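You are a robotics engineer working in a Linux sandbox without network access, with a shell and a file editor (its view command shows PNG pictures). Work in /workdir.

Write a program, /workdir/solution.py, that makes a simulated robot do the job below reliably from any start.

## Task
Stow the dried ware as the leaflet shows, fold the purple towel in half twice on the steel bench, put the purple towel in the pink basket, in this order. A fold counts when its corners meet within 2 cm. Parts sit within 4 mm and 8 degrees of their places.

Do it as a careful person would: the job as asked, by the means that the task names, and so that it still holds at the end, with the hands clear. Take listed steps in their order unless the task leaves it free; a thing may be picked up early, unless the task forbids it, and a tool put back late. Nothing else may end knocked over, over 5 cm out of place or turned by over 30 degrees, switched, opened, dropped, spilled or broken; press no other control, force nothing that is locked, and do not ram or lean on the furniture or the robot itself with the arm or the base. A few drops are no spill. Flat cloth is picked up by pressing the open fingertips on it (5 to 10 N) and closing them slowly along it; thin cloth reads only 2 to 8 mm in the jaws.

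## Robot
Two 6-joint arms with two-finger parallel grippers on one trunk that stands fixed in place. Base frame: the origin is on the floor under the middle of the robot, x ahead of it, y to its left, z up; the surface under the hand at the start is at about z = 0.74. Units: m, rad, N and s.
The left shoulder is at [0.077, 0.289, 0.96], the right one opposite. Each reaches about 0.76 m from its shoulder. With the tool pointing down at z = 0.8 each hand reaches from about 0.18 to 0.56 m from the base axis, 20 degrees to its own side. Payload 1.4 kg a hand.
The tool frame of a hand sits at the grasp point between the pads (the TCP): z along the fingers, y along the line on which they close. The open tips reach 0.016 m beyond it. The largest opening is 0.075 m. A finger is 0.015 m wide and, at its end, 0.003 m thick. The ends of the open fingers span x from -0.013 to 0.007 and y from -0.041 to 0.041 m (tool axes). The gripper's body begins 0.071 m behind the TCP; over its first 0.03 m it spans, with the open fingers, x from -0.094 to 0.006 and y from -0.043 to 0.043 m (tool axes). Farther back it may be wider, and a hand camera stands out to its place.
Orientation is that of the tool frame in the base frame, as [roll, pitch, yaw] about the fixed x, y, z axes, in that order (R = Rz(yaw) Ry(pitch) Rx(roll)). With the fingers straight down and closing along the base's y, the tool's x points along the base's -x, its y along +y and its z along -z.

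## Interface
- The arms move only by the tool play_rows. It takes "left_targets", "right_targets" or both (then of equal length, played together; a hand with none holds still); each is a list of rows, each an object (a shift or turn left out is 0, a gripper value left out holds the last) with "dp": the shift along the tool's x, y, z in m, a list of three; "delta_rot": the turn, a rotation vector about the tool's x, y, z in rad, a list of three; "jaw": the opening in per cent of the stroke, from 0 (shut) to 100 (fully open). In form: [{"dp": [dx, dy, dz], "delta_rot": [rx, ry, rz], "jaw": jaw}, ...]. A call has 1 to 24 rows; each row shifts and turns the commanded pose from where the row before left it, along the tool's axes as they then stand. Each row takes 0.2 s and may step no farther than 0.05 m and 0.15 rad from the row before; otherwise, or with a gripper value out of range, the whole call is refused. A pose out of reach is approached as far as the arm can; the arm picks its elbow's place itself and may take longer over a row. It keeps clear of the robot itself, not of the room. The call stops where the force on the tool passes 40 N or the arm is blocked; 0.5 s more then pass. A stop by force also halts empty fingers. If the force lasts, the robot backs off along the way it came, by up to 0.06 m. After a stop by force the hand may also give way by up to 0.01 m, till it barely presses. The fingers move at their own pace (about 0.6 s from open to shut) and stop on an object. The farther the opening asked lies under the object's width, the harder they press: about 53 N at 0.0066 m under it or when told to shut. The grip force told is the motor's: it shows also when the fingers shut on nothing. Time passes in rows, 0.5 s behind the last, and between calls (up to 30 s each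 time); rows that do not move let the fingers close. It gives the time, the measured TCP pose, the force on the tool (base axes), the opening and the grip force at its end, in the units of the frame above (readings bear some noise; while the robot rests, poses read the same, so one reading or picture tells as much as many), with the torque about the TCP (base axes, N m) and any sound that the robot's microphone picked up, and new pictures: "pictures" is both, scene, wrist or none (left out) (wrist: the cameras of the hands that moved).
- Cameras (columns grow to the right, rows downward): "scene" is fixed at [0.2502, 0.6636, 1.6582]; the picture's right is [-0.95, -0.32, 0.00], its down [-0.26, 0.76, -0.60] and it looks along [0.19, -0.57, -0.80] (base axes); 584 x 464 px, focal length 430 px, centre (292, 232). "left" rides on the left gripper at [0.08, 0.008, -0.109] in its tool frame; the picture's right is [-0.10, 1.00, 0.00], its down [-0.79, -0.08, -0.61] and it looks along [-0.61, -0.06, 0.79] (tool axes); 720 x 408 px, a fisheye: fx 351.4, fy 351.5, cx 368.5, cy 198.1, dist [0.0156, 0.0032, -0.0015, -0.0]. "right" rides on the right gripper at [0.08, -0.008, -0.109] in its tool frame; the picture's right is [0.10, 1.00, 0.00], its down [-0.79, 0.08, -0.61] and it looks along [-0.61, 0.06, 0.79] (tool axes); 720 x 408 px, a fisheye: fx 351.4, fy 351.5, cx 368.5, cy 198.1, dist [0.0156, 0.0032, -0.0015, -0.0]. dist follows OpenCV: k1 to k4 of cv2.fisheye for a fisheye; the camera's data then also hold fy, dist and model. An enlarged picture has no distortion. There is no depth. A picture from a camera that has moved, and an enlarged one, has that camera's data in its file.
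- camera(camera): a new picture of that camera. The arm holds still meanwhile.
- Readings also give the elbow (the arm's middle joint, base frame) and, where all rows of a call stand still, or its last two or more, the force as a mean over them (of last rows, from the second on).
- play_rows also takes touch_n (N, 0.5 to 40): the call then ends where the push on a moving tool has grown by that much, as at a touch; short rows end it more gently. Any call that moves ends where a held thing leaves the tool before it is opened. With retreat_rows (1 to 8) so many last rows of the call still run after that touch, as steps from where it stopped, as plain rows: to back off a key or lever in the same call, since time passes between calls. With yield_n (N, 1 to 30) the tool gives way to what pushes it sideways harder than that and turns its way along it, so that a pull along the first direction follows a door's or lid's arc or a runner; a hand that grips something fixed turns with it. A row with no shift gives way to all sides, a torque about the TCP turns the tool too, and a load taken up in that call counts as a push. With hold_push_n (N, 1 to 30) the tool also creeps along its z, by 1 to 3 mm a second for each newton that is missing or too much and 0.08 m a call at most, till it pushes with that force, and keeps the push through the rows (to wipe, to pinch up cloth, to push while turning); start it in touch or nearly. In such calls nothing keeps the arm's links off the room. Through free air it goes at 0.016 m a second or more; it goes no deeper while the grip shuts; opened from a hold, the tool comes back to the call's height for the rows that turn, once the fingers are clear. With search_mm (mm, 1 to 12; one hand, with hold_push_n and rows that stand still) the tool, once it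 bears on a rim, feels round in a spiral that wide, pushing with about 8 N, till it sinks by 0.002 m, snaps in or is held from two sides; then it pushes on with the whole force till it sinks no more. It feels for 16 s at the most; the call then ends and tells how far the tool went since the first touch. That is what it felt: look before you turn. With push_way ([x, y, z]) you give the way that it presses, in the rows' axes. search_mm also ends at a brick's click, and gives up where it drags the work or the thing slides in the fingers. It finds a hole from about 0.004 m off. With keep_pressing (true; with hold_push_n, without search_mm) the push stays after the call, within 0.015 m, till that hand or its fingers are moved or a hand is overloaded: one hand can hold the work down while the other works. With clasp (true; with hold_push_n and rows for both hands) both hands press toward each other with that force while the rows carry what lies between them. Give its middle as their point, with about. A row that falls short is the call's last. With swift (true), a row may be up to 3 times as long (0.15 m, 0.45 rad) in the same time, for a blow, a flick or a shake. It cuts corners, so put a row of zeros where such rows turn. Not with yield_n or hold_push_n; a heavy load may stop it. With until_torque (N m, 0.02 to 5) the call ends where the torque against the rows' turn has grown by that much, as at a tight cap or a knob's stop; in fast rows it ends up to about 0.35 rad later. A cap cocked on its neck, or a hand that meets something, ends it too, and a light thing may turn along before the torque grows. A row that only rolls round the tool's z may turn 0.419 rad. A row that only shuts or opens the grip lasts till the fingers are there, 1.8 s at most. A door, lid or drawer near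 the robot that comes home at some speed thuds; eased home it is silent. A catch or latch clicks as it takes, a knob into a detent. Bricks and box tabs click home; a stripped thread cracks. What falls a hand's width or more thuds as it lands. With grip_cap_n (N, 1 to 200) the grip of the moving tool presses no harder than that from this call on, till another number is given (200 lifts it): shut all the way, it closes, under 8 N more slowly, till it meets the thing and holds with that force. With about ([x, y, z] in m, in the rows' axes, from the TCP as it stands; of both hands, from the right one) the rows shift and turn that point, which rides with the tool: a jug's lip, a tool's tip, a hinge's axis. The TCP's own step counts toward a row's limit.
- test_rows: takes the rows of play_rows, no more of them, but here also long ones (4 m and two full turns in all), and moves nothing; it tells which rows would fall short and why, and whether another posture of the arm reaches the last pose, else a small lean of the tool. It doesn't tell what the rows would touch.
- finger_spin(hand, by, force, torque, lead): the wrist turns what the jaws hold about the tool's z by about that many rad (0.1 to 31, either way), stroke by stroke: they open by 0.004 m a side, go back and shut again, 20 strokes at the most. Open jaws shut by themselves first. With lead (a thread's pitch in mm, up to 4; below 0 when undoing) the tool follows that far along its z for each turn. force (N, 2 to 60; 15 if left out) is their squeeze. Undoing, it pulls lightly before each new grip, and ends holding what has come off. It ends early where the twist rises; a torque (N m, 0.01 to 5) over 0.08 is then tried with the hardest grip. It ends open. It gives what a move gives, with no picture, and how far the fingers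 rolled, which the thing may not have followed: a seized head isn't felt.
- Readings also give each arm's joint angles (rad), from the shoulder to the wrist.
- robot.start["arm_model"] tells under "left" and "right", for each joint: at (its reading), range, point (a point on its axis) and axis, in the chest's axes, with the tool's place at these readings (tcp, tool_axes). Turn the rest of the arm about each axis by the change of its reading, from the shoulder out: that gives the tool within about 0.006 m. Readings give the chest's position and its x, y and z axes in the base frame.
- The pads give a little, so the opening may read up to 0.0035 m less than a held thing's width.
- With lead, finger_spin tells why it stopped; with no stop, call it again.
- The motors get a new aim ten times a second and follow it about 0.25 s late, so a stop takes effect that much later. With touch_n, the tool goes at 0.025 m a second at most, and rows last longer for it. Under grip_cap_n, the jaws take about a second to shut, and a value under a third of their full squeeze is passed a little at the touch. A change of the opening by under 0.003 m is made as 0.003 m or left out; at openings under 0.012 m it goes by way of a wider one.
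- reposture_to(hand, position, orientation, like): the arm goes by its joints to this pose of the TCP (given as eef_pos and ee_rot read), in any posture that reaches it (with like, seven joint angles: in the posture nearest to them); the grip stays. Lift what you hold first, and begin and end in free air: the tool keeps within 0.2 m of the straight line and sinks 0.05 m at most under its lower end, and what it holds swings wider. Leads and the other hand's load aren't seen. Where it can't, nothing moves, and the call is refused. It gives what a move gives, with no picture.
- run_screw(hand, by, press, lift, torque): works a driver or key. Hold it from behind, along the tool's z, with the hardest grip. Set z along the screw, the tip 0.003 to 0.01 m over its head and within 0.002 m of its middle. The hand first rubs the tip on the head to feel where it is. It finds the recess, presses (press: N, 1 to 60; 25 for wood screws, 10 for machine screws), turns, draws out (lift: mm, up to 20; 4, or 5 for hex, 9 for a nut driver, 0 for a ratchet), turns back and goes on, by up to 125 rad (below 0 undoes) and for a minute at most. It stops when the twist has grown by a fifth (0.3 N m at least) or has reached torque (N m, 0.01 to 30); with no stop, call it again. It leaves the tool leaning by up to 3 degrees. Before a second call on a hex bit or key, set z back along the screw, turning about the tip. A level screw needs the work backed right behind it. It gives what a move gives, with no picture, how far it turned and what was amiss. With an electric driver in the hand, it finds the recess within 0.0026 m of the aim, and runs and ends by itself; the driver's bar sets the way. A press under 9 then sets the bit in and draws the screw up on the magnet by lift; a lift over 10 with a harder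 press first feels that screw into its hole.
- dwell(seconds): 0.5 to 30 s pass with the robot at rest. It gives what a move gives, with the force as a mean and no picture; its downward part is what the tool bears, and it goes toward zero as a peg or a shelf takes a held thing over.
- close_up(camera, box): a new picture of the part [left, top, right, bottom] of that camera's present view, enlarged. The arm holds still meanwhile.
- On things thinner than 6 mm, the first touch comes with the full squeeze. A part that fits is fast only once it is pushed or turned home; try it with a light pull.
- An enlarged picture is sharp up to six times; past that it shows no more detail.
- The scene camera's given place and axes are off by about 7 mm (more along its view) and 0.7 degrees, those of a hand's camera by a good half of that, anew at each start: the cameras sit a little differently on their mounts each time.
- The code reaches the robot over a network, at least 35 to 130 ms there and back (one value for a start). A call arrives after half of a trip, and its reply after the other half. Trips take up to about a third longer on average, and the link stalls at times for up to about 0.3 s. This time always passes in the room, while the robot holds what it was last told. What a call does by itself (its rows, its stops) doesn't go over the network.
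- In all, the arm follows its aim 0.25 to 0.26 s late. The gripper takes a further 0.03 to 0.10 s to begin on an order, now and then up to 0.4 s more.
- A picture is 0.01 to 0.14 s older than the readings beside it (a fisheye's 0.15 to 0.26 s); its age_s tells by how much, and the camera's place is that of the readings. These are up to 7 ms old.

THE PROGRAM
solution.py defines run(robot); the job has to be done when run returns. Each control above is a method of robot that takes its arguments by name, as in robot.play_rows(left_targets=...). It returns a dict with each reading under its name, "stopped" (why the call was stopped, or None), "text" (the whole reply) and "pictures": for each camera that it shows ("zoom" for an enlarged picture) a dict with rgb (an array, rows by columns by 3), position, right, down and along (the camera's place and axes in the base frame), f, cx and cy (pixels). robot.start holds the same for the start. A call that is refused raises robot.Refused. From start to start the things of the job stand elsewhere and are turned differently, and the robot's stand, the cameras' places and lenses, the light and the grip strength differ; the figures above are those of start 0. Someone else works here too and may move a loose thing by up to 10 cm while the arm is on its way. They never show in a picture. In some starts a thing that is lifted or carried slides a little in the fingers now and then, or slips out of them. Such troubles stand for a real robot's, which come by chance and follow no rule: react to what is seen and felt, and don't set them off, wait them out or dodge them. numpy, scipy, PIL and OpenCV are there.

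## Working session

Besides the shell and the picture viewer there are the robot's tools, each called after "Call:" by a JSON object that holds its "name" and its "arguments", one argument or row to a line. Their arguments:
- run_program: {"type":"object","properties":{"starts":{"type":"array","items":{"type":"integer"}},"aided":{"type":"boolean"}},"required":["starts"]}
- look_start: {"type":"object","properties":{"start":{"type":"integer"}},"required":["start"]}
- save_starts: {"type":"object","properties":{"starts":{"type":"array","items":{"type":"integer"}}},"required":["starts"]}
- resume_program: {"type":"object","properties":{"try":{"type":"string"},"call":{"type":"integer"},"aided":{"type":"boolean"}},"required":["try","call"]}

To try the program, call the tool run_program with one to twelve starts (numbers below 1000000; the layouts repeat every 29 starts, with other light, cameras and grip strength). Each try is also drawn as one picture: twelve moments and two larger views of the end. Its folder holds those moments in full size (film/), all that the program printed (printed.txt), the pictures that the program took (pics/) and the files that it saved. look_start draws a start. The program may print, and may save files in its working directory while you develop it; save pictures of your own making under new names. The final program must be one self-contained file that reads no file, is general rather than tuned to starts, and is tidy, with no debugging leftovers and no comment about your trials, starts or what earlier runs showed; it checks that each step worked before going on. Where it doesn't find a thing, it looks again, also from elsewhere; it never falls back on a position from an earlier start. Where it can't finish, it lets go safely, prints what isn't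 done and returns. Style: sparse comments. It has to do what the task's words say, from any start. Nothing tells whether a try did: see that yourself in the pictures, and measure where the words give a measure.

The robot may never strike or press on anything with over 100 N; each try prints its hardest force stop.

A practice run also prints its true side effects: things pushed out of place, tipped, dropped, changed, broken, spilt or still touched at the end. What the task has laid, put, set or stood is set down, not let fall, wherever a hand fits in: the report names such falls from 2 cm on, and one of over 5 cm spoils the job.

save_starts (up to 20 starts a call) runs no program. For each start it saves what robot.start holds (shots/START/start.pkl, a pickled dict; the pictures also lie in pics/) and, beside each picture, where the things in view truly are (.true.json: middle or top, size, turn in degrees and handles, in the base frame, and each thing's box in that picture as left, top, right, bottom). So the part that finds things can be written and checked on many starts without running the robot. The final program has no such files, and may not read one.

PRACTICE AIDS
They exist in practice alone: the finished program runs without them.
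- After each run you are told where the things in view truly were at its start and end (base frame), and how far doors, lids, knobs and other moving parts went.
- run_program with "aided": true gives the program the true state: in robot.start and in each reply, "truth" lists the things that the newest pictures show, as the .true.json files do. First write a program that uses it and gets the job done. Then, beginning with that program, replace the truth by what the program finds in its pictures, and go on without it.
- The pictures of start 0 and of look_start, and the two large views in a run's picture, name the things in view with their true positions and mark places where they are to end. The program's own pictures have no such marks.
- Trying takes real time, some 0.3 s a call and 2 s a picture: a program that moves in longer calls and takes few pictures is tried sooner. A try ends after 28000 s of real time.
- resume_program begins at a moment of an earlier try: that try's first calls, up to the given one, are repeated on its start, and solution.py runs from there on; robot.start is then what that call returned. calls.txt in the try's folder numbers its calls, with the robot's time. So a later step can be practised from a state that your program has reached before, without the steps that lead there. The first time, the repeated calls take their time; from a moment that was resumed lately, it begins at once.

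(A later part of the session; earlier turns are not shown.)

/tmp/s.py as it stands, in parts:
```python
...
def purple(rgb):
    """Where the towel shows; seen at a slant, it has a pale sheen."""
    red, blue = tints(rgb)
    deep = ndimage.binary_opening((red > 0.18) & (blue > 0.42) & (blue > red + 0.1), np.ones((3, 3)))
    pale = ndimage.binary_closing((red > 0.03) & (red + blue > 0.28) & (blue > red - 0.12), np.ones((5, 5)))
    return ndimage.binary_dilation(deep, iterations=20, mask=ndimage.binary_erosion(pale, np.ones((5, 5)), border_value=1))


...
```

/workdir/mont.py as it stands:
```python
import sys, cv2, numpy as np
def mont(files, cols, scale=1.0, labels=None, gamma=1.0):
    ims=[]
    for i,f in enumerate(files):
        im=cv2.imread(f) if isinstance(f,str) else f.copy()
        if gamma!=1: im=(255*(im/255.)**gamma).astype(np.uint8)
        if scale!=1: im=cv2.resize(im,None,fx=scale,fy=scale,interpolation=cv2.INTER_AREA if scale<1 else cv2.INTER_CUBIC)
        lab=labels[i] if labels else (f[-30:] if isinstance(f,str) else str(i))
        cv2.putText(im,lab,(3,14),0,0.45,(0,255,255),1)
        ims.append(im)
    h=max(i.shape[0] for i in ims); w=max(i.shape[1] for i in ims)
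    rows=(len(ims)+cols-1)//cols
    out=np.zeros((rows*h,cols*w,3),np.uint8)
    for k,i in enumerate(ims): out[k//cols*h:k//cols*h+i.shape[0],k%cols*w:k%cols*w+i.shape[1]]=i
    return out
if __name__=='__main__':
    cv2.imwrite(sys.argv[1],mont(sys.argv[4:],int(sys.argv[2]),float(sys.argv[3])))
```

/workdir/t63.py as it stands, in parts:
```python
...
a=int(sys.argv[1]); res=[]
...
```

```bash
cd /workdir && python3 strip.py && cp solution.py final_089.py
```

```text
undefined set() unused set() 2464 lines, longest 140
```

Call:
{"name": "run_program", "arguments": {
  "starts": [179,180,181,182,183,184,185,186,187,188,189,190]
}}

```text
start 179: the program ran to its end; ended at 1035 s after 603 calls; force stops 0; side effects: none; picture: runs/089_start179/film.png
truly, at the start (base frame, m): ware stand middle [0.595, -0.181, 0.881], turned -90.0 degrees; large nesting basin middle [0.422, -0.632, 0.773], turned -90.0 degrees; small nesting basin middle [0.265, -0.495, 0.77], turned -90.0 degrees; blue-rimmed rice bowl middle [0.35, 0.21, 0.771], turned -90.0 degrees; blue-rimmed rice bowl middle [0.239, 0.311, 0.771], turned -90.0 degrees; blue-rimmed rice bowl middle [0.239, 0.109, 0.771], turned -90.0 degrees; blue-rimmed rice bowl middle [0.461, 0.311, 0.771], turned -90.0 degrees; blue-rimmed rice bowl middle [0.461, 0.109, 0.771], turned -90.0 degrees; blue-rimmed rice bowl middle [0.24, -0.668, 0.771], turned -90.0 degrees; short ladle middle [0.579, -0.57, 0.753], turned -90.0 degrees; short ladle middle [0.635, -0.61, 0.753], turned 90.0 degrees; short ladle middle [0.691, -0.57, 0.753], turned -90.0 degrees; purple towel middle [0.312, -0.188, 0.755], its own corners [[0.365, -0.228, 0.741], [0.337, -0.132, 0.741], [0.228, -0.096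, 0.742], [0.27, -0.344, 0.745]], 45% lying open; steel bench top [0.57, -0.38, 0.74], turned -90.0 degrees; ware basket top [0.624, 0.164, 0.744], turned -90.0 degrees; blue draining tray middle [0.35, -0.57, 0.745], turned -90.0 degrees
truly, at the end (base frame, m): ware stand middle [0.595, -0.181, 0.881], turned -90.0 degrees; large nesting basin middle [0.594, -0.056, 0.777], turned 0.0 degrees; small nesting basin middle [0.596, -0.057, 0.778], turned 22.0 degrees; blue-rimmed rice bowl middle [0.595, -0.055, 0.792], turned 157.0 degrees; blue-rimmed rice bowl middle [0.595, -0.055, 0.82], turned 89.0 degrees; blue-rimmed rice bowl middle [0.595, -0.055, 0.811], turned 22.0 degrees; blue-rimmed rice bowl middle [0.595, -0.055, 0.801], turned -157.0 degrees; blue-rimmed rice bowl middle [0.595, -0.055, 0.782], turned -113.0 degrees; blue-rimmed rice bowl middle [0.594, -0.055, 0.83], turned 67.0 degrees; short ladle middle [0.636, -0.193, 0.895], turned -4.0 degrees; short ladle middle [0.637, -0.273, 0.895], turned 0.0 degrees; short ladle middle [0.635, -0.353, 0.895], turned 5.0 degrees; purple towel middle [0.631, 0.177, 0.758], its own corners [[0.557, 0.219, 0.747], [0.562, 0.219, 0.752], [0.563, 0.221, 0.755], [0.564, 0.224, 0.745]], 22% lying open; steel bench top [0.57, -0.38, 0.74], turned -90.0 degrees; ware basket top [0.624, 0.164, 0.744], turned -90.0 degrees; blue draining tray middle [0.349, 0.2, 0.745], turned -89.0 degrees
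Done: the ware is stowed, and the towel lies folded in the basket.

start 180: the program ran to its end; ended at 1067 s after 628 calls; force stops 0; side effects: none; picture: runs/089_start180/film.png
truly, at the start (base frame, m): ware stand middle [0.645, -0.03, 0.881], turned -90.0 degrees; large nesting basin middle [0.472, -0.482, 0.773], turned -90.0 degrees; small nesting basin middle [0.315, -0.345, 0.77], turned -90.0 degrees; blue-rimmed rice bowl middle [0.4, 0.36, 0.771], turned -90.0 degrees; blue-rimmed rice bowl middle [0.289, 0.461, 0.771], turned -90.0 degrees; blue-rimmed rice bowl middle [0.289, 0.259, 0.771], turned -90.0 degrees; blue-rimmed rice bowl middle [0.511, 0.461, 0.771], turned -90.0 degrees; blue-rimmed rice bowl middle [0.511, 0.259, 0.771], turned -90.0 degrees; blue-rimmed rice bowl middle [0.29, -0.518, 0.771], turned -90.0 degrees; short ladle middle [0.648, -0.424, 0.753], turned -86.0 degrees; short ladle middle [0.706, -0.461, 0.753], turned 94.0 degrees; short ladle middle [0.76, -0.417, 0.753], turned -86.0 degrees; purple towel middle [0.362, -0.037, 0.755], its own corners [[0.415, -0.077, 0.741], [0.387, 0.019, 0.741], [0.278, 0.054, 0.742], [0.32, -0.194, 0.745]], 45% lying open; steel bench top [0.62, -0.23, 0.74], turned -90.0 degrees; ware basket top [0.688, 0.322, 0.744], turned -91.0 degrees; blue draining tray middle [0.4, 0.36, 0.745], turned -90.0 degrees
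truly, at the end (base frame, m): ware stand middle [0.645, -0.03, 0.881], turned -90.0 degrees; large nesting basin middle [0.645, 0.093, 0.777], turned 22.0 degrees; small nesting basin middle [0.645, 0.094, 0.778], turned 45.0 degrees; blue-rimmed rice bowl middle [0.645, 0.094, 0.792], turned 179.0 degrees; blue-rimmed rice bowl middle [0.645, 0.094, 0.811], turned 155.0 degrees; blue-rimmed rice bowl middle [0.645, 0.094, 0.801], turned 21.0 degrees; blue-rimmed rice bowl middle [0.645, 0.094, 0.831], turned -89.0 degrees; blue-rimmed rice bowl middle [0.645, 0.094, 0.782], turned -46.0 degrees; blue-rimmed rice bowl middle [0.645, 0.094, 0.82], turned 65.0 degrees; short ladle middle [0.686, -0.042, 0.895], turned 4.0 degrees; short ladle middle [0.685, -0.123, 0.895], turned 1.0 degrees; short ladle middle [0.686, -0.203, 0.895], turned 2.0 degrees; purple towel middle [0.699, 0.33, 0.754], its own corners [[0.625, 0.384, 0.748], [0.627, 0.385, 0.752], [0.636, 0.389, 0.756], [0.631, 0.384, 0.745]], 25% lying open; steel bench top [0.62, -0.23, 0.74], turned -90.0 degrees; ware basket top [0.686, 0.322, 0.744], turned -91.0 degrees; blue draining tray middle [0.4, 0.35, 0.745], turned -89.0 degrees
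Done: the ware is stowed, and the towel lies folded in the basket.

start 181: the program ran to its end; ended at 1070 s after 616 calls; force stops 0; side effects: none; picture: runs/089_start181/film.png
truly, at the start (base frame, m): ware stand middle [0.595, -0.181, 0.881], turned -90.0 degrees; large nesting basin middle [0.422, -0.632, 0.773], turned -90.0 degrees; small nesting basin middle [0.265, -0.495, 0.77], turned -90.0 degrees; blue-rimmed rice bowl middle [0.35, 0.21, 0.771], turned -90.0 degrees; blue-rimmed rice bowl middle [0.239, 0.311, 0.771], turned -90.0 degrees; blue-rimmed rice bowl middle [0.239, 0.109, 0.771], turned -90.0 degrees; blue-rimmed rice bowl middle [0.461, 0.311, 0.771], turned -90.0 degrees; blue-rimmed rice bowl middle [0.461, 0.109, 0.771], turned -90.0 degrees; blue-rimmed rice bowl middle [0.24, -0.668, 0.771], turned -90.0 degrees; short ladle middle [0.579, -0.57, 0.753], turned -90.0 degrees; short ladle middle [0.635, -0.61, 0.753], turned 90.0 degrees; short ladle middle [0.691, -0.57, 0.753], turned -90.0 degrees; purple towel middle [0.312, -0.188, 0.755], its own corners [[0.365, -0.228, 0.741], [0.337, -0.132, 0.741], [0.228, -0.096, 0.742], [0.27, -0.344, 0.745]], 45% lying open; steel bench top [0.57, -0.38, 0.74], turned -90.0 degrees; ware basket top [0.621, 0.184, 0.744], turned -90.0 degrees; blue draining tray middle [0.35, -0.57, 0.745], turned -90.0 degrees
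truly, at the end (base frame, m): ware stand middle [0.595, -0.181, 0.881], turned -90.0 degrees; large nesting basin middle [0.595, -0.057, 0.777], turned 1.0 degrees; small nesting basin middle [0.593, -0.057, 0.778], turned 24.0 degrees; blue-rimmed rice bowl middle [0.596, -0.057, 0.792], turned 157.0 degrees; blue-rimmed rice bowl middle [0.596, -0.057, 0.82], turned 91.0 degrees; blue-rimmed rice bowl middle [0.596, -0.057, 0.811], turned 23.0 degrees; blue-rimmed rice bowl middle [0.596, -0.057, 0.801], turned 179.0 degrees; blue-rimmed rice bowl middle [0.596, -0.056, 0.782], turned -23.0 degrees; blue-rimmed rice bowl middle [0.596, -0.057, 0.83], turned 69.0 degrees; short ladle middle [0.637, -0.193, 0.895], turned 0.0 degrees; short ladle middle [0.636, -0.273, 0.895], turned -3.0 degrees; short ladle middle [0.635, -0.353, 0.895], turned 2.0 degrees; purple towel middle [0.622, 0.202, 0.755], its own corners [[0.552, 0.247, 0.748], [0.556, 0.253, 0.752], [0.561, 0.256, 0.76], [0.559, 0.244, 0.745]], 25% lying open; steel bench top [0.57, -0.38, 0.74], turned -90.0 degrees; ware basket top [0.621, 0.184, 0.744], turned -90.0 degrees; blue draining tray middle [0.351, 0.202, 0.745], turned -90.0 degrees
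Done: the ware is stowed, and the towel lies folded in the basket.

start 182: the program ran to its end; ended at 1042 s after 636 calls; force stops 1, the hardest at 40 N; side effects: none; picture: runs/089_start182/film.png
truly, at the start (base frame, m): ware stand middle [0.595, -0.08, 0.881], turned -90.0 degrees; large nesting basin middle [0.422, -0.532, 0.773], turned -90.0 degrees; small nesting basin middle [0.265, -0.395, 0.77], turned -90.0 degrees; blue-rimmed rice bowl middle [0.35, 0.31, 0.771], turned -90.0 degrees; blue-rimmed rice bowl middle [0.239, 0.411, 0.771], turned -90.0 degrees; blue-rimmed rice bowl middle [0.239, 0.209, 0.771], turned -90.0 degrees; blue-rimmed rice bowl middle [0.461, 0.411, 0.771], turned -90.0 degrees; blue-rimmed rice bowl middle [0.461, 0.209, 0.771], turned -90.0 degrees; blue-rimmed rice bowl middle [0.24, -0.568, 0.771], turned -90.0 degrees; short ladle middle [0.579, -0.47, 0.753], turned -90.0 degrees; short ladle middle [0.635, -0.51, 0.753], turned 90.0 degrees; short ladle middle [0.691, -0.469, 0.753], turned -90.0 degrees; purple towel middle [0.312, -0.087, 0.755], its own corners [[0.365, -0.127, 0.741], [0.337, -0.032, 0.741], [0.228, 0.004, 0.742], [0.27, -0.244, 0.745]], 45% lying open; steel bench top [0.57, -0.28, 0.74], turned -90.0 degrees; ware basket top [0.621, 0.284, 0.744], turned -90.0 degrees; blue draining tray middle [0.35, -0.47, 0.745], turned -90.0 degrees
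truly, at the end (base frame, m): ware stand middle [0.595, -0.08, 0.881], turned -90.0 degrees; large nesting basin middle [0.596, 0.045, 0.777], turned 23.0 degrees; small nesting basin middle [0.596, 0.044, 0.778], turned 25.0 degrees; blue-rimmed rice bowl middle [0.597, 0.045, 0.792], turned -173.0 degrees; blue-rimmed rice bowl middle [0.597, 0.045, 0.823], turned 136.0 degrees; blue-rimmed rice bowl middle [0.597, 0.045, 0.812], turned 50.0 degrees; blue-rimmed rice bowl middle [0.597, 0.045, 0.802], turned -131.0 degrees; blue-rimmed rice bowl middle [0.597, 0.045, 0.782], turned -38.0 degrees; blue-rimmed rice bowl middle [0.597, 0.045, 0.832], turned 91.0 degrees; short ladle middle [0.637, -0.093, 0.895], turned 0.0 degrees; short ladle middle [0.636, -0.173, 0.895], turned 0.0 degrees; short ladle middle [0.635, -0.252, 0.895], turned 5.0 degrees; purple towel middle [0.633, 0.293, 0.757], its own corners [[0.559, 0.346, 0.748], [0.567, 0.346, 0.751], [0.57, 0.347, 0.754], [0.57, 0.346, 0.745]], 23% lying open; steel bench top [0.57, -0.28, 0.74], turned -90.0 degrees; ware basket top [0.621, 0.284, 0.744], turned -90.0 degrees; blue draining tray middle [0.351, 0.302, 0.745], turned -90.0 degrees
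Done: the ware is stowed, and the towel lies folded in the basket.

start 183: the program ran to its end; ended at 1036 s after 619 calls; force stops 0; side effects: none; picture: runs/089_start183/film.png
truly, at the start (base frame, m): ware stand middle [0.645, -0.13, 0.881], turned -90.0 degrees; large nesting basin middle [0.472, -0.582, 0.773], turned -90.0 degrees; small nesting basin middle [0.315, -0.445, 0.77], turned -90.0 degrees; blue-rimmed rice bowl middle [0.4, 0.26, 0.771], turned -90.0 degrees; blue-rimmed rice bowl middle [0.289, 0.361, 0.771], turned -90.0 degrees; blue-rimmed rice bowl middle [0.289, 0.159, 0.771], turned -90.0 degrees; blue-rimmed rice bowl middle [0.511, 0.361, 0.771], turned -90.0 degrees; blue-rimmed rice bowl middle [0.511, 0.159, 0.771], turned -90.0 degrees; blue-rimmed rice bowl middle [0.29, -0.618, 0.771], turned -90.0 degrees; short ladle middle [0.629, -0.519, 0.753], turned -90.0 degrees; short ladle middle [0.685, -0.56, 0.753], turned 90.0 degrees; short ladle middle [0.741, -0.519, 0.753], turned -90.0 degrees; purple towel middle [0.362, -0.137, 0.755], its own corners [[0.415, -0.177, 0.741], [0.387, -0.081, 0.741], [0.278, -0.046, 0.742], [0.32, -0.294, 0.745]], 45% lying open; steel bench top [0.62, -0.33, 0.74], turned -90.0 degrees; ware basket top [0.671, 0.234, 0.744], turned -90.0 degrees; blue draining tray middle [0.4, -0.52, 0.745], turned -90.0 degrees
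truly, at the end (base frame, m): ware stand middle [0.645, -0.13, 0.881], turned -90.0 degrees; large nesting basin middle [0.645, -0.005, 0.777], turned 23.0 degrees; small nesting basin middle [0.646, -0.006, 0.778], turned 27.0 degrees; blue-rimmed rice bowl middle [0.645, -0.005, 0.792], turned 158.0 degrees; blue-rimmed rice bowl middle [0.645, -0.005, 0.821], turned 135.0 degrees; blue-rimmed rice bowl middle [0.646, -0.005, 0.811], turned 45.0 degrees; blue-rimmed rice bowl middle [0.646, -0.005, 0.801], turned -157.0 degrees; blue-rimmed rice bowl middle [0.645, -0.005, 0.783], turned -22.0 degrees; blue-rimmed rice bowl middle [0.645, -0.005, 0.83], turned -23.0 degrees; short ladle middle [0.684, -0.143, 0.895], turned 1.0 degrees; short ladle middle [0.686, -0.223, 0.895], turned 0.0 degrees; short ladle middle [0.687, -0.303, 0.895], turned 1.0 degrees; purple towel middle [0.686, 0.243, 0.757], its own corners [[0.612, 0.297, 0.748], [0.616, 0.292, 0.751], [0.62, 0.297, 0.754], [0.621, 0.3, 0.745]], 23% lying open; steel bench top [0.62, -0.33, 0.74], turned -90.0 degrees; ware basket top [0.671, 0.234, 0.744], turned -90.0 degrees; blue draining tray middle [0.4, 0.255, 0.745], turned -90.0 degrees
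Done: the ware is stowed, and the towel lies folded in the basket.

start 184: the program ran to its end; ended at 934 s after 569 calls; force stops 0; side effects: none; picture: runs/089_start184/film.png
truly, at the start (base frame, m): ware stand middle [0.595, -0.18, 0.881], turned -90.0 degrees; large nesting basin middle [0.422, -0.632, 0.773], turned -90.0 degrees; small nesting basin middle [0.265, -0.495, 0.77], turned -90.0 degrees; blue-rimmed rice bowl middle [0.35, 0.21, 0.771], turned -90.0 degrees; blue-rimmed rice bowl middle [0.239, 0.311, 0.771], turned -90.0 degrees; blue-rimmed rice bowl middle [0.239, 0.109, 0.771], turned -90.0 degrees; blue-rimmed rice bowl middle [0.461, 0.311, 0.771], turned -90.0 degrees; blue-rimmed rice bowl middle [0.461, 0.109, 0.771], turned -90.0 degrees; blue-rimmed rice bowl middle [0.24, -0.668, 0.771], turned -90.0 degrees; short ladle middle [0.579, -0.57, 0.753], turned -90.0 degrees; short ladle middle [0.635, -0.61, 0.753], turned 90.0 degrees; short ladle middle [0.691, -0.569, 0.753], turned -90.0 degrees; purple towel middle [0.312, -0.187, 0.755], its own corners [[0.365, -0.227, 0.741], [0.337, -0.132, 0.741], [0.228, -0.096, 0.742], [0.27, -0.344, 0.745]], 45% lying open; steel bench top [0.57, -0.38, 0.74], turned -90.0 degrees; ware basket top [0.621, 0.184, 0.744], turned -90.0 degrees; blue draining tray middle [0.35, 0.21, 0.745], turned -90.0 degrees
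truly, at the end (base frame, m): ware stand middle [0.595, -0.18, 0.881], turned -90.0 degrees; large nesting basin middle [0.594, -0.056, 0.777], turned 0.0 degrees; small nesting basin middle [0.595, -0.056, 0.778], turned 23.0 degrees; blue-rimmed rice bowl middle [0.595, -0.056, 0.792], turned 157.0 degrees; blue-rimmed rice bowl middle [0.595, -0.056, 0.821], turned 115.0 degrees; blue-rimmed rice bowl middle [0.595, -0.056, 0.812], turned 47.0 degrees; blue-rimmed rice bowl middle [0.595, -0.056, 0.801], turned -158.0 degrees; blue-rimmed rice bowl middle [0.595, -0.056, 0.782], turned -24.0 degrees; blue-rimmed rice bowl middle [0.595, -0.055, 0.831], turned 70.0 degrees; short ladle middle [0.638, -0.273, 0.895], turned 5.0 degrees; short ladle middle [0.634, -0.193, 0.895], turned 1.0 degrees; short ladle middle [0.635, -0.353, 0.895], turned -3.0 degrees; purple towel middle [0.627, 0.196, 0.753], its own corners [[0.561, 0.252, 0.748], [0.557, 0.249, 0.752], [0.56, 0.252, 0.756], [0.564, 0.25, 0.745]], 25% lying open; steel bench top [0.57, -0.38, 0.74], turned -90.0 degrees; ware basket top [0.619, 0.186, 0.744], turned -89.0 degrees; blue draining tray middle [0.347, 0.199, 0.745], turned -89.0 degrees
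Done: the ware is stowed, and the towel lies folded in the basket.

start 185: the program ran to its end; ended at 1046 s after 628 calls; force stops 0; side effects: none; picture: runs/089_start185/film.png
truly, at the start (base frame, m): ware stand middle [0.645, -0.131, 0.881], turned -90.0 degrees; large nesting basin middle [0.472, -0.582, 0.773], turned -90.0 degrees; small nesting basin middle [0.315, -0.445, 0.77], turned -90.0 degrees; blue-rimmed rice bowl middle [0.4, 0.26, 0.771], turned -90.0 degrees; blue-rimmed rice bowl middle [0.289, 0.361, 0.771], turned -90.0 degrees; blue-rimmed rice bowl middle [0.289, 0.159, 0.771], turned -90.0 degrees; blue-rimmed rice bowl middle [0.511, 0.361, 0.771], turned -90.0 degrees; blue-rimmed rice bowl middle [0.511, 0.159, 0.771], turned -90.0 degrees; blue-rimmed rice bowl middle [0.29, -0.618, 0.771], turned -90.0 degrees; short ladle middle [0.629, -0.52, 0.753], turned -90.0 degrees; short ladle middle [0.685, -0.56, 0.753], turned 90.0 degrees; short ladle middle [0.741, -0.52, 0.753], turned -90.0 degrees; purple towel middle [0.362, -0.138, 0.755], its own corners [[0.415, -0.178, 0.741], [0.387, -0.082, 0.741], [0.278, -0.046, 0.742], [0.32, -0.294, 0.745]], 45% lying open; steel bench top [0.62, -0.33, 0.74], turned -90.0 degrees; ware basket top [0.674, 0.225, 0.744], turned -89.0 degrees; blue draining tray middle [0.4, -0.52, 0.745], turned -90.0 degrees
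truly, at the end (base frame, m): ware stand middle [0.645, -0.131, 0.881], turned -90.0 degrees; large nesting basin middle [0.645, -0.006, 0.777], turned 0.0 degrees; small nesting basin middle [0.645, -0.007, 0.778], turned 24.0 degrees; blue-rimmed rice bowl middle [0.643, -0.006, 0.792], turned -111.0 degrees; blue-rimmed rice bowl middle [0.644, -0.006, 0.82], turned 137.0 degrees; blue-rimmed rice bowl middle [0.643, -0.006, 0.811], turned 46.0 degrees; blue-rimmed rice bowl middle [0.643, -0.006, 0.801], turned -156.0 degrees; blue-rimmed rice bowl middle [0.643, -0.006, 0.782], turned -21.0 degrees; blue-rimmed rice bowl middle [0.644, -0.006, 0.83], turned 69.0 degrees; short ladle middle [0.685, -0.143, 0.895], turned 3.0 degrees; short ladle middle [0.685, -0.223, 0.895], turned -3.0 degrees; short ladle middle [0.684, -0.304, 0.895], turned 1.0 degrees; purple towel middle [0.687, 0.237, 0.756], its own corners [[0.613, 0.284, 0.748], [0.613, 0.284, 0.751], [0.62, 0.291, 0.754], [0.618, 0.285, 0.745]], 24% lying open; steel bench top [0.62, -0.33, 0.74], turned -90.0 degrees; ware basket top [0.672, 0.225, 0.744], turned -89.0 degrees; blue draining tray middle [0.4, 0.252, 0.745], turned -90.0 degrees
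Done: the ware is stowed, and the towel lies folded in the basket.

start 186: the program ran to its end; ended at 1665 s after 943 calls; force stops 0; side effects: none; picture: runs/089_start186/film.png
truly, at the start (base frame, m): ware stand middle [0.645, -0.131, 0.881], turned -90.0 degrees; large nesting basin middle [0.472, -0.582, 0.773], turned -90.0 degrees; small nesting basin middle [0.315, -0.445, 0.77], turned -90.0 degrees; blue-rimmed rice bowl middle [0.394, 0.26, 0.771], turned -90.0 degrees; blue-rimmed rice bowl middle [0.282, 0.361, 0.771], turned -90.0 degrees; blue-rimmed rice bowl middle [0.283, 0.159, 0.771], turned -90.0 degrees; blue-rimmed rice bowl middle [0.504, 0.361, 0.771], turned -90.0 degrees; blue-rimmed rice bowl middle [0.505, 0.159, 0.771], turned -90.0 degrees; blue-rimmed rice bowl middle [0.29, -0.618, 0.771], turned -90.0 degrees; short ladle middle [0.629, -0.52, 0.753], turned -90.0 degrees; short ladle middle [0.685, -0.56, 0.753], turned 90.0 degrees; short ladle middle [0.741, -0.52, 0.753], turned -90.0 degrees; purple towel middle [0.362, -0.138, 0.755], its own corners [[0.415, -0.178, 0.741], [0.387, -0.082, 0.741], [0.278, -0.046, 0.742], [0.32, -0.294, 0.745]], 45% lying open; steel bench top [0.62, -0.33, 0.74], turned -90.0 degrees; ware basket top [0.671, 0.234, 0.744], turned -90.0 degrees; blue draining tray middle [0.394, 0.26, 0.745], turned -90.0 degrees
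truly, at the end (base frame, m): ware stand middle [0.645, -0.131, 0.881], turned -90.0 degrees; large nesting basin middle [0.644, -0.006, 0.777], turned 27.0 degrees; small nesting basin middle [0.647, -0.006, 0.778], turned 26.0 degrees; blue-rimmed rice bowl middle [0.645, -0.005, 0.792], turned 157.0 degrees; blue-rimmed rice bowl middle [0.645, -0.005, 0.821], turned 134.0 degrees; blue-rimmed rice bowl middle [0.645, -0.005, 0.811], turned 44.0 degrees; blue-rimmed rice bowl middle [0.645, -0.005, 0.802], turned -158.0 degrees; blue-rimmed rice bowl middle [0.645, -0.005, 0.783], turned -113.0 degrees; blue-rimmed rice bowl middle [0.645, -0.005, 0.83], turned -23.0 degrees; short ladle middle [0.685, -0.143, 0.895], turned 2.0 degrees; short ladle middle [0.685, -0.223, 0.895], turned 2.0 degrees; short ladle middle [0.685, -0.303, 0.895], turned -1.0 degrees; purple towel middle [0.69, 0.242, 0.755], its own corners [[0.63, 0.297, 0.745], [0.613, 0.292, 0.754], [0.614, 0.301, 0.752], [0.612, 0.298, 0.748]], 25% lying open; steel bench top [0.62, -0.33, 0.74], turned -90.0 degrees; ware basket top [0.671, 0.234, 0.744], turned -90.0 degrees; blue draining tray middle [0.394, 0.256, 0.745], turned -90.0 degrees
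Done: the ware is stowed, and the towel lies folded in the basket.

start 187: the program ran to its end; ended at 998 s after 598 calls; force stops 0; side effects: none; picture: runs/089_start187/film.png
truly, at the start (base frame, m): ware stand middle [0.645, -0.131, 0.881], turned -90.0 degrees; large nesting basin middle [0.472, -0.582, 0.773], turned -90.0 degrees; small nesting basin middle [0.315, -0.445, 0.77], turned -90.0 degrees; blue-rimmed rice bowl middle [0.4, 0.26, 0.771], turned -90.0 degrees; blue-rimmed rice bowl middle [0.289, 0.361, 0.771], turned -90.0 degrees; blue-rimmed rice bowl middle [0.289, 0.159, 0.771], turned -90.0 degrees; blue-rimmed rice bowl middle [0.511, 0.361, 0.771], turned -90.0 degrees; blue-rimmed rice bowl middle [0.511, 0.159, 0.771], turned -90.0 degrees; blue-rimmed rice bowl middle [0.29, -0.618, 0.771], turned -90.0 degrees; short ladle middle [0.629, -0.52, 0.753], turned -90.0 degrees; short ladle middle [0.685, -0.56, 0.753], turned 90.0 degrees; short ladle middle [0.741, -0.52, 0.753], turned -90.0 degrees; purple towel middle [0.362, -0.138, 0.755], its own corners [[0.415, -0.178, 0.741], [0.387, -0.082, 0.741], [0.278, -0.046, 0.742], [0.32, -0.294, 0.745]], 45% lying open; steel bench top [0.62, -0.33, 0.74], turned -90.0 degrees; ware basket top [0.678, 0.228, 0.744], turned -93.0 degrees; blue draining tray middle [0.4, 0.26, 0.745], turned -90.0 degrees
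truly, at the end (base frame, m): ware stand middle [0.645, -0.131, 0.881], turned -90.0 degrees; large nesting basin middle [0.644, -0.006, 0.777], turned 2.0 degrees; small nesting basin middle [0.645, -0.007, 0.778], turned 48.0 degrees; blue-rimmed rice bowl middle [0.646, -0.005, 0.792], turned -130.0 degrees; blue-rimmed rice bowl middle [0.646, -0.005, 0.822], turned 158.0 degrees; blue-rimmed rice bowl middle [0.646, -0.005, 0.812], turned -22.0 degrees; blue-rimmed rice bowl middle [0.646, -0.005, 0.803], turned -134.0 degrees; blue-rimmed rice bowl middle [0.646, -0.005, 0.782], turned -152.0 degrees; blue-rimmed rice bowl middle [0.646, -0.005, 0.831], turned -22.0 degrees; short ladle middle [0.685, -0.143, 0.895], turned -1.0 degrees; short ladle middle [0.686, -0.223, 0.895], turned 2.0 degrees; short ladle middle [0.685, -0.303, 0.895], turned 3.0 degrees; purple towel middle [0.697, 0.236, 0.754], its own corners [[0.625, 0.296, 0.748], [0.631, 0.295, 0.751], [0.638, 0.299, 0.755], [0.634, 0.296, 0.745]], 25% lying open; steel bench top [0.62, -0.33, 0.74], turned -90.0 degrees; ware basket top [0.677, 0.228, 0.744], turned -93.0 degrees; blue draining tray middle [0.4, 0.255, 0.745], turned -90.0 degrees
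Done: the ware is stowed, and the towel lies folded in the basket.

start 188: the program ran to its end; ended at 1020 s after 602 calls; force stops 0; side effects: none; picture: runs/089_start188/film.png
truly, at the start (base frame, m): ware stand middle [0.595, -0.181, 0.881], turned -90.0 degrees; large nesting basin middle [0.422, -0.632, 0.773], turned -90.0 degrees; small nesting basin middle [0.265, -0.495, 0.77], turned -90.0 degrees; blue-rimmed rice bowl middle [0.35, 0.21, 0.771], turned -90.0 degrees; blue-rimmed rice bowl middle [0.239, 0.311, 0.771], turned -90.0 degrees; blue-rimmed rice bowl middle [0.239, 0.109, 0.771], turned -90.0 degrees; blue-rimmed rice bowl middle [0.461, 0.311, 0.771], turned -90.0 degrees; blue-rimmed rice bowl middle [0.461, 0.109, 0.771], turned -90.0 degrees; blue-rimmed rice bowl middle [0.24, -0.668, 0.771], turned -90.0 degrees; short ladle middle [0.589, -0.576, 0.753], turned -88.0 degrees; short ladle middle [0.646, -0.615, 0.753], turned 92.0 degrees; short ladle middle [0.701, -0.573, 0.753], turned -88.0 degrees; purple towel middle [0.312, -0.188, 0.755], its own corners [[0.365, -0.228, 0.741], [0.337, -0.132, 0.741], [0.228, -0.096, 0.742], [0.27, -0.344, 0.745]], 45% lying open; steel bench top [0.57, -0.38, 0.74], turned -90.0 degrees; ware basket top [0.622, 0.177, 0.744], turned -90.0 degrees; blue draining tray middle [0.35, 0.21, 0.745], turned -90.0 degrees
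truly, at the end (base frame, m): ware stand middle [0.595, -0.18, 0.881], turned -90.0 degrees; large nesting basin middle [0.594, -0.056, 0.777], turned 0.0 degrees; small nesting basin middle [0.594, -0.056, 0.778], turned 26.0 degrees; blue-rimmed rice bowl middle [0.596, -0.058, 0.792], turned 136.0 degrees; blue-rimmed rice bowl middle [0.596, -0.058, 0.82], turned 113.0 degrees; blue-rimmed rice bowl middle [0.596, -0.058, 0.811], turned 46.0 degrees; blue-rimmed rice bowl middle [0.596, -0.058, 0.801], turned -179.0 degrees; blue-rimmed rice bowl middle [0.596, -0.058, 0.782], turned -22.0 degrees; blue-rimmed rice bowl middle [0.596, -0.058, 0.83], turned 68.0 degrees; short ladle middle [0.637, -0.193, 0.895], turned 2.0 degrees; short ladle middle [0.635, -0.272, 0.895], turned 4.0 degrees; short ladle middle [0.638, -0.353, 0.895], turned -3.0 degrees; purple towel middle [0.64, 0.197, 0.755], its own corners [[0.566, 0.242, 0.748], [0.565, 0.241, 0.753], [0.571, 0.244, 0.754], [0.57, 0.243, 0.745]], 25% lying open; steel bench top [0.57, -0.38, 0.74], turned -90.0 degrees; ware basket top [0.62, 0.177, 0.744], turned -90.0 degrees; blue draining tray middle [0.35, 0.208, 0.745], turned -90.0 degrees
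Done: the ware is stowed, and the towel lies folded in the basket.

start 189: the program ran to its end; ended at 1068 s after 606 calls; force stops 1, the hardest at 40 N; side effects: none; picture: runs/089_start189/film.png
truly, at the start (base frame, m): ware stand middle [0.595, -0.081, 0.881], turned -90.0 degrees; large nesting basin middle [0.422, -0.532, 0.773], turned -90.0 degrees; small nesting basin middle [0.265, -0.395, 0.77], turned -90.0 degrees; blue-rimmed rice bowl middle [0.35, 0.31, 0.771], turned -90.0 degrees; blue-rimmed rice bowl middle [0.239, 0.411, 0.771], turned -90.0 degrees; blue-rimmed rice bowl middle [0.239, 0.209, 0.771], turned -90.0 degrees; blue-rimmed rice bowl middle [0.461, 0.411, 0.771], turned -90.0 degrees; blue-rimmed rice bowl middle [0.461, 0.209, 0.771], turned -90.0 degrees; blue-rimmed rice bowl middle [0.24, -0.568, 0.771], turned -90.0 degrees; short ladle middle [0.579, -0.47, 0.753], turned -90.0 degrees; short ladle middle [0.635, -0.51, 0.753], turned 90.0 degrees; short ladle middle [0.691, -0.47, 0.753], turned -90.0 degrees; purple towel middle [0.312, -0.088, 0.755], its own corners [[0.365, -0.128, 0.741], [0.337, -0.032, 0.741], [0.228, 0.004, 0.742], [0.27, -0.244, 0.745]], 45% lying open; steel bench top [0.57, -0.28, 0.74], turned -90.0 degrees; ware basket top [0.625, 0.272, 0.744], turned -89.0 degrees; blue draining tray middle [0.35, -0.47, 0.745], turned -90.0 degrees
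truly, at the end (base frame, m): ware stand middle [0.596, -0.08, 0.881], turned -90.0 degrees; large nesting basin middle [0.595, 0.044, 0.777], turned 24.0 degrees; small nesting basin middle [0.596, 0.044, 0.778], turned 24.0 degrees; blue-rimmed rice bowl middle [0.596, 0.042, 0.792], turned 178.0 degrees; blue-rimmed rice bowl middle [0.596, 0.042, 0.82], turned 132.0 degrees; blue-rimmed rice bowl middle [0.596, 0.042, 0.811], turned 43.0 degrees; blue-rimmed rice bowl middle [0.596, 0.042, 0.801], turned -137.0 degrees; blue-rimmed rice bowl middle [0.596, 0.042, 0.782], turned -46.0 degrees; blue-rimmed rice bowl middle [0.596, 0.042, 0.83], turned -47.0 degrees; short ladle middle [0.637, -0.093, 0.895], turned 3.0 degrees; short ladle middle [0.636, -0.173, 0.895], turned 1.0 degrees; short ladle middle [0.637, -0.253, 0.895], turned 3.0 degrees; purple towel middle [0.635, 0.289, 0.757], its own corners [[0.564, 0.335, 0.747], [0.567, 0.337, 0.749], [0.57, 0.341, 0.752], [0.57, 0.331, 0.745]], 24% lying open; steel bench top [0.57, -0.28, 0.74], turned -90.0 degrees; ware basket top [0.625, 0.272, 0.744], turned -89.0 degrees; blue draining tray middle [0.35, 0.31, 0.745], turned -90.0 degrees
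Done: the ware is stowed, and the towel lies folded in the basket.

start 190: the program ran to its end; ended at 929 s after 564 calls; force stops 0; side effects: none; picture: runs/089_start190/film.png
truly, at the start (base frame, m): ware stand middle [0.595, -0.18, 0.881], turned -90.0 degrees; large nesting basin middle [0.422, -0.632, 0.773], turned -90.0 degrees; small nesting basin middle [0.265, -0.495, 0.77], turned -90.0 degrees; blue-rimmed rice bowl middle [0.35, 0.21, 0.771], turned -90.0 degrees; blue-rimmed rice bowl middle [0.239, 0.311, 0.771], turned -90.0 degrees; blue-rimmed rice bowl middle [0.239, 0.109, 0.771], turned -90.0 degrees; blue-rimmed rice bowl middle [0.461, 0.311, 0.771], turned -90.0 degrees; blue-rimmed rice bowl middle [0.461, 0.109, 0.771], turned -90.0 degrees; blue-rimmed rice bowl middle [0.24, -0.668, 0.771], turned -90.0 degrees; short ladle middle [0.579, -0.57, 0.753], turned -90.0 degrees; short ladle middle [0.635, -0.61, 0.753], turned 90.0 degrees; short ladle middle [0.691, -0.569, 0.753], turned -90.0 degrees; purple towel middle [0.312, -0.187, 0.755], its own corners [[0.365, -0.227, 0.741], [0.337, -0.132, 0.741], [0.228, -0.096, 0.742], [0.27, -0.344, 0.745]], 45% lying open; steel bench top [0.57, -0.38, 0.74], turned -90.0 degrees; ware basket top [0.638, 0.169, 0.744], turned -88.0 degrees; blue draining tray middle [0.35, -0.57, 0.745], turned -90.0 degrees
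truly, at the end (base frame, m): ware stand middle [0.595, -0.18, 0.881], turned -90.0 degrees; large nesting basin middle [0.594, -0.056, 0.777], turned 2.0 degrees; small nesting basin middle [0.594, -0.055, 0.778], turned 24.0 degrees; blue-rimmed rice bowl middle [0.596, -0.057, 0.792], turned 177.0 degrees; blue-rimmed rice bowl middle [0.597, -0.057, 0.821], turned 134.0 degrees; blue-rimmed rice bowl middle [0.597, -0.057, 0.811], turned 22.0 degrees; blue-rimmed rice bowl middle [0.597, -0.057, 0.802], turned -136.0 degrees; blue-rimmed rice bowl middle [0.596, -0.057, 0.782], turned -25.0 degrees; blue-rimmed rice bowl middle [0.597, -0.057, 0.83], turned 65.0 degrees; short ladle middle [0.634, -0.193, 0.895], turned 2.0 degrees; short ladle middle [0.637, -0.273, 0.895], turned -2.0 degrees; short ladle middle [0.634, -0.354, 0.895], turned -3.0 degrees; purple towel middle [0.652, 0.181, 0.753], its own corners [[0.572, 0.227, 0.748], [0.585, 0.232, 0.751], [0.585, 0.229, 0.754], [0.585, 0.229, 0.745]], 27% lying open; steel bench top [0.57, -0.38, 0.74], turned -90.0 degrees; ware basket top [0.637, 0.169, 0.744], turned -88.0 degrees; blue draining tray middle [0.35, 0.209, 0.745], turned -90.0 degrees
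Stopped, because the towel does not lie folded within the basket. Not done: folding the towel and putting it in the basket.
```

```bash
cd /workdir && ls runs/089_start190 && ls runs/089_start190/pics | tail -5 && tail -22 runs/089_start190/calls.txt | cut -c1-200; for s in 182 189; do echo == $s; grep -n -i "force\|stopped" runs/089_start$s/calls.txt | cut -c1-220 | head; done
```

```text
calls.txt
film
film.png
pics
printed.txt
solution.py
596_left.png
598_left.json
598_left.png
615_left.json
615_left.png
543 878.3 s play_rows
544 880.9 s play_rows
545 881.0 s camera
546 885.5 s play_rows
547 885.6 s camera
548 887.8 s play_rows
549 888.8 s play_rows
550 891.8 s play_rows
551 893.1 s play_rows
552 896.4 s play_rows
553 899.6 s play_rows
554 904.4 s play_rows
555 907.8 s play_rows
556 911.0 s play_rows
557 914.0 s play_rows
558 915.1 s play_rows
559 916.9 s play_rows
560 918.3 s play_rows
561 920.1 s play_rows
562 925.5 s play_rows
563 925.6 s camera
564 928.8 s play_rows
== 182
== 189
```

View /workdir/runs/089_start190/film.png

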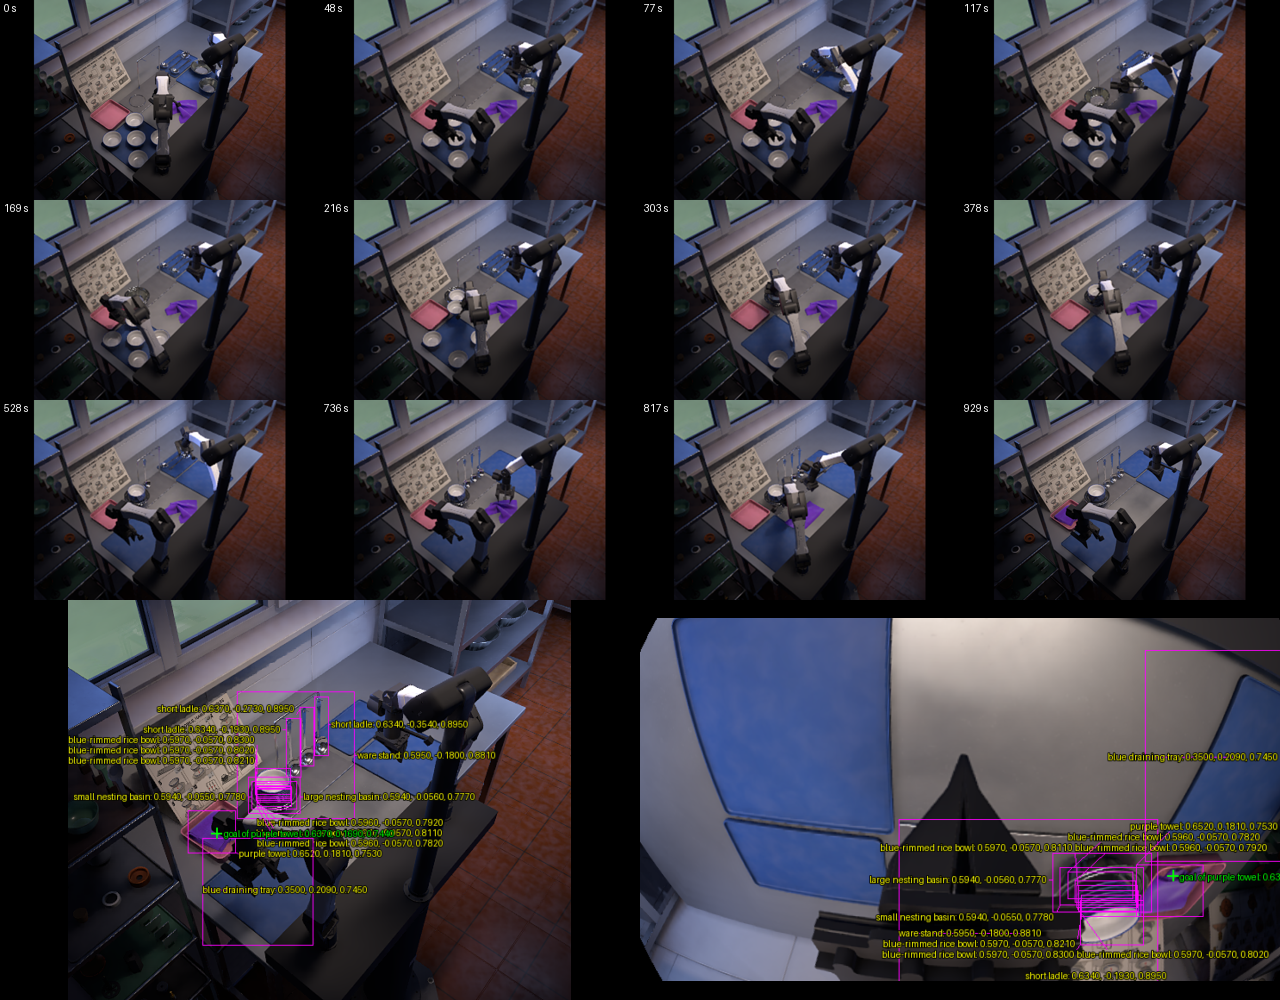

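```bash
cd /workdir && cat > t91.py <<'E'
from off import *
ims=[]
for s in sys.argv[2:]:
    f=sorted(glob.glob('runs/%s_start%s/pics/*_left.png'%(sys.argv[1],s)))[-1]
    im=cv2.imread(f); rgb=im[...,::-1].copy(); m=purple(rgb); o=(255*(im/255.)**.75).astype(np.uint8)
    cv2.drawContours(o,cv2.findContours(m.astype(np.uint8),cv2.RETR_LIST,cv2.CHAIN_APPROX_NONE)[0],-1,(0,255,0),1)
    o=np.ascontiguousarray(o[::-1,::-1][190:,190:530]); cv2.putText(o,s,(30,20),0,.6,(0,255,255),2); ims.append(o)
cv2.imwrite('v/a.png',mont(ims,4,1.1))
E
python3 t91.py 089 179 180 181 182 183 184 185 186 187 188 189 190; cat runs/089_start182/printed.txt | head; head -3 runs/089_start182/calls.txt; awk '{print $4}' runs/089_start182/calls.txt | sort | uniq -c
```

```text
Done: the ware is stowed, and the towel lies folded in the basket.
1 1.8 s play_rows
2 1.9 s camera
3 3.1 s camera
    154 camera
      6 dwell
    469 play_rows
      7 reposture_to
```

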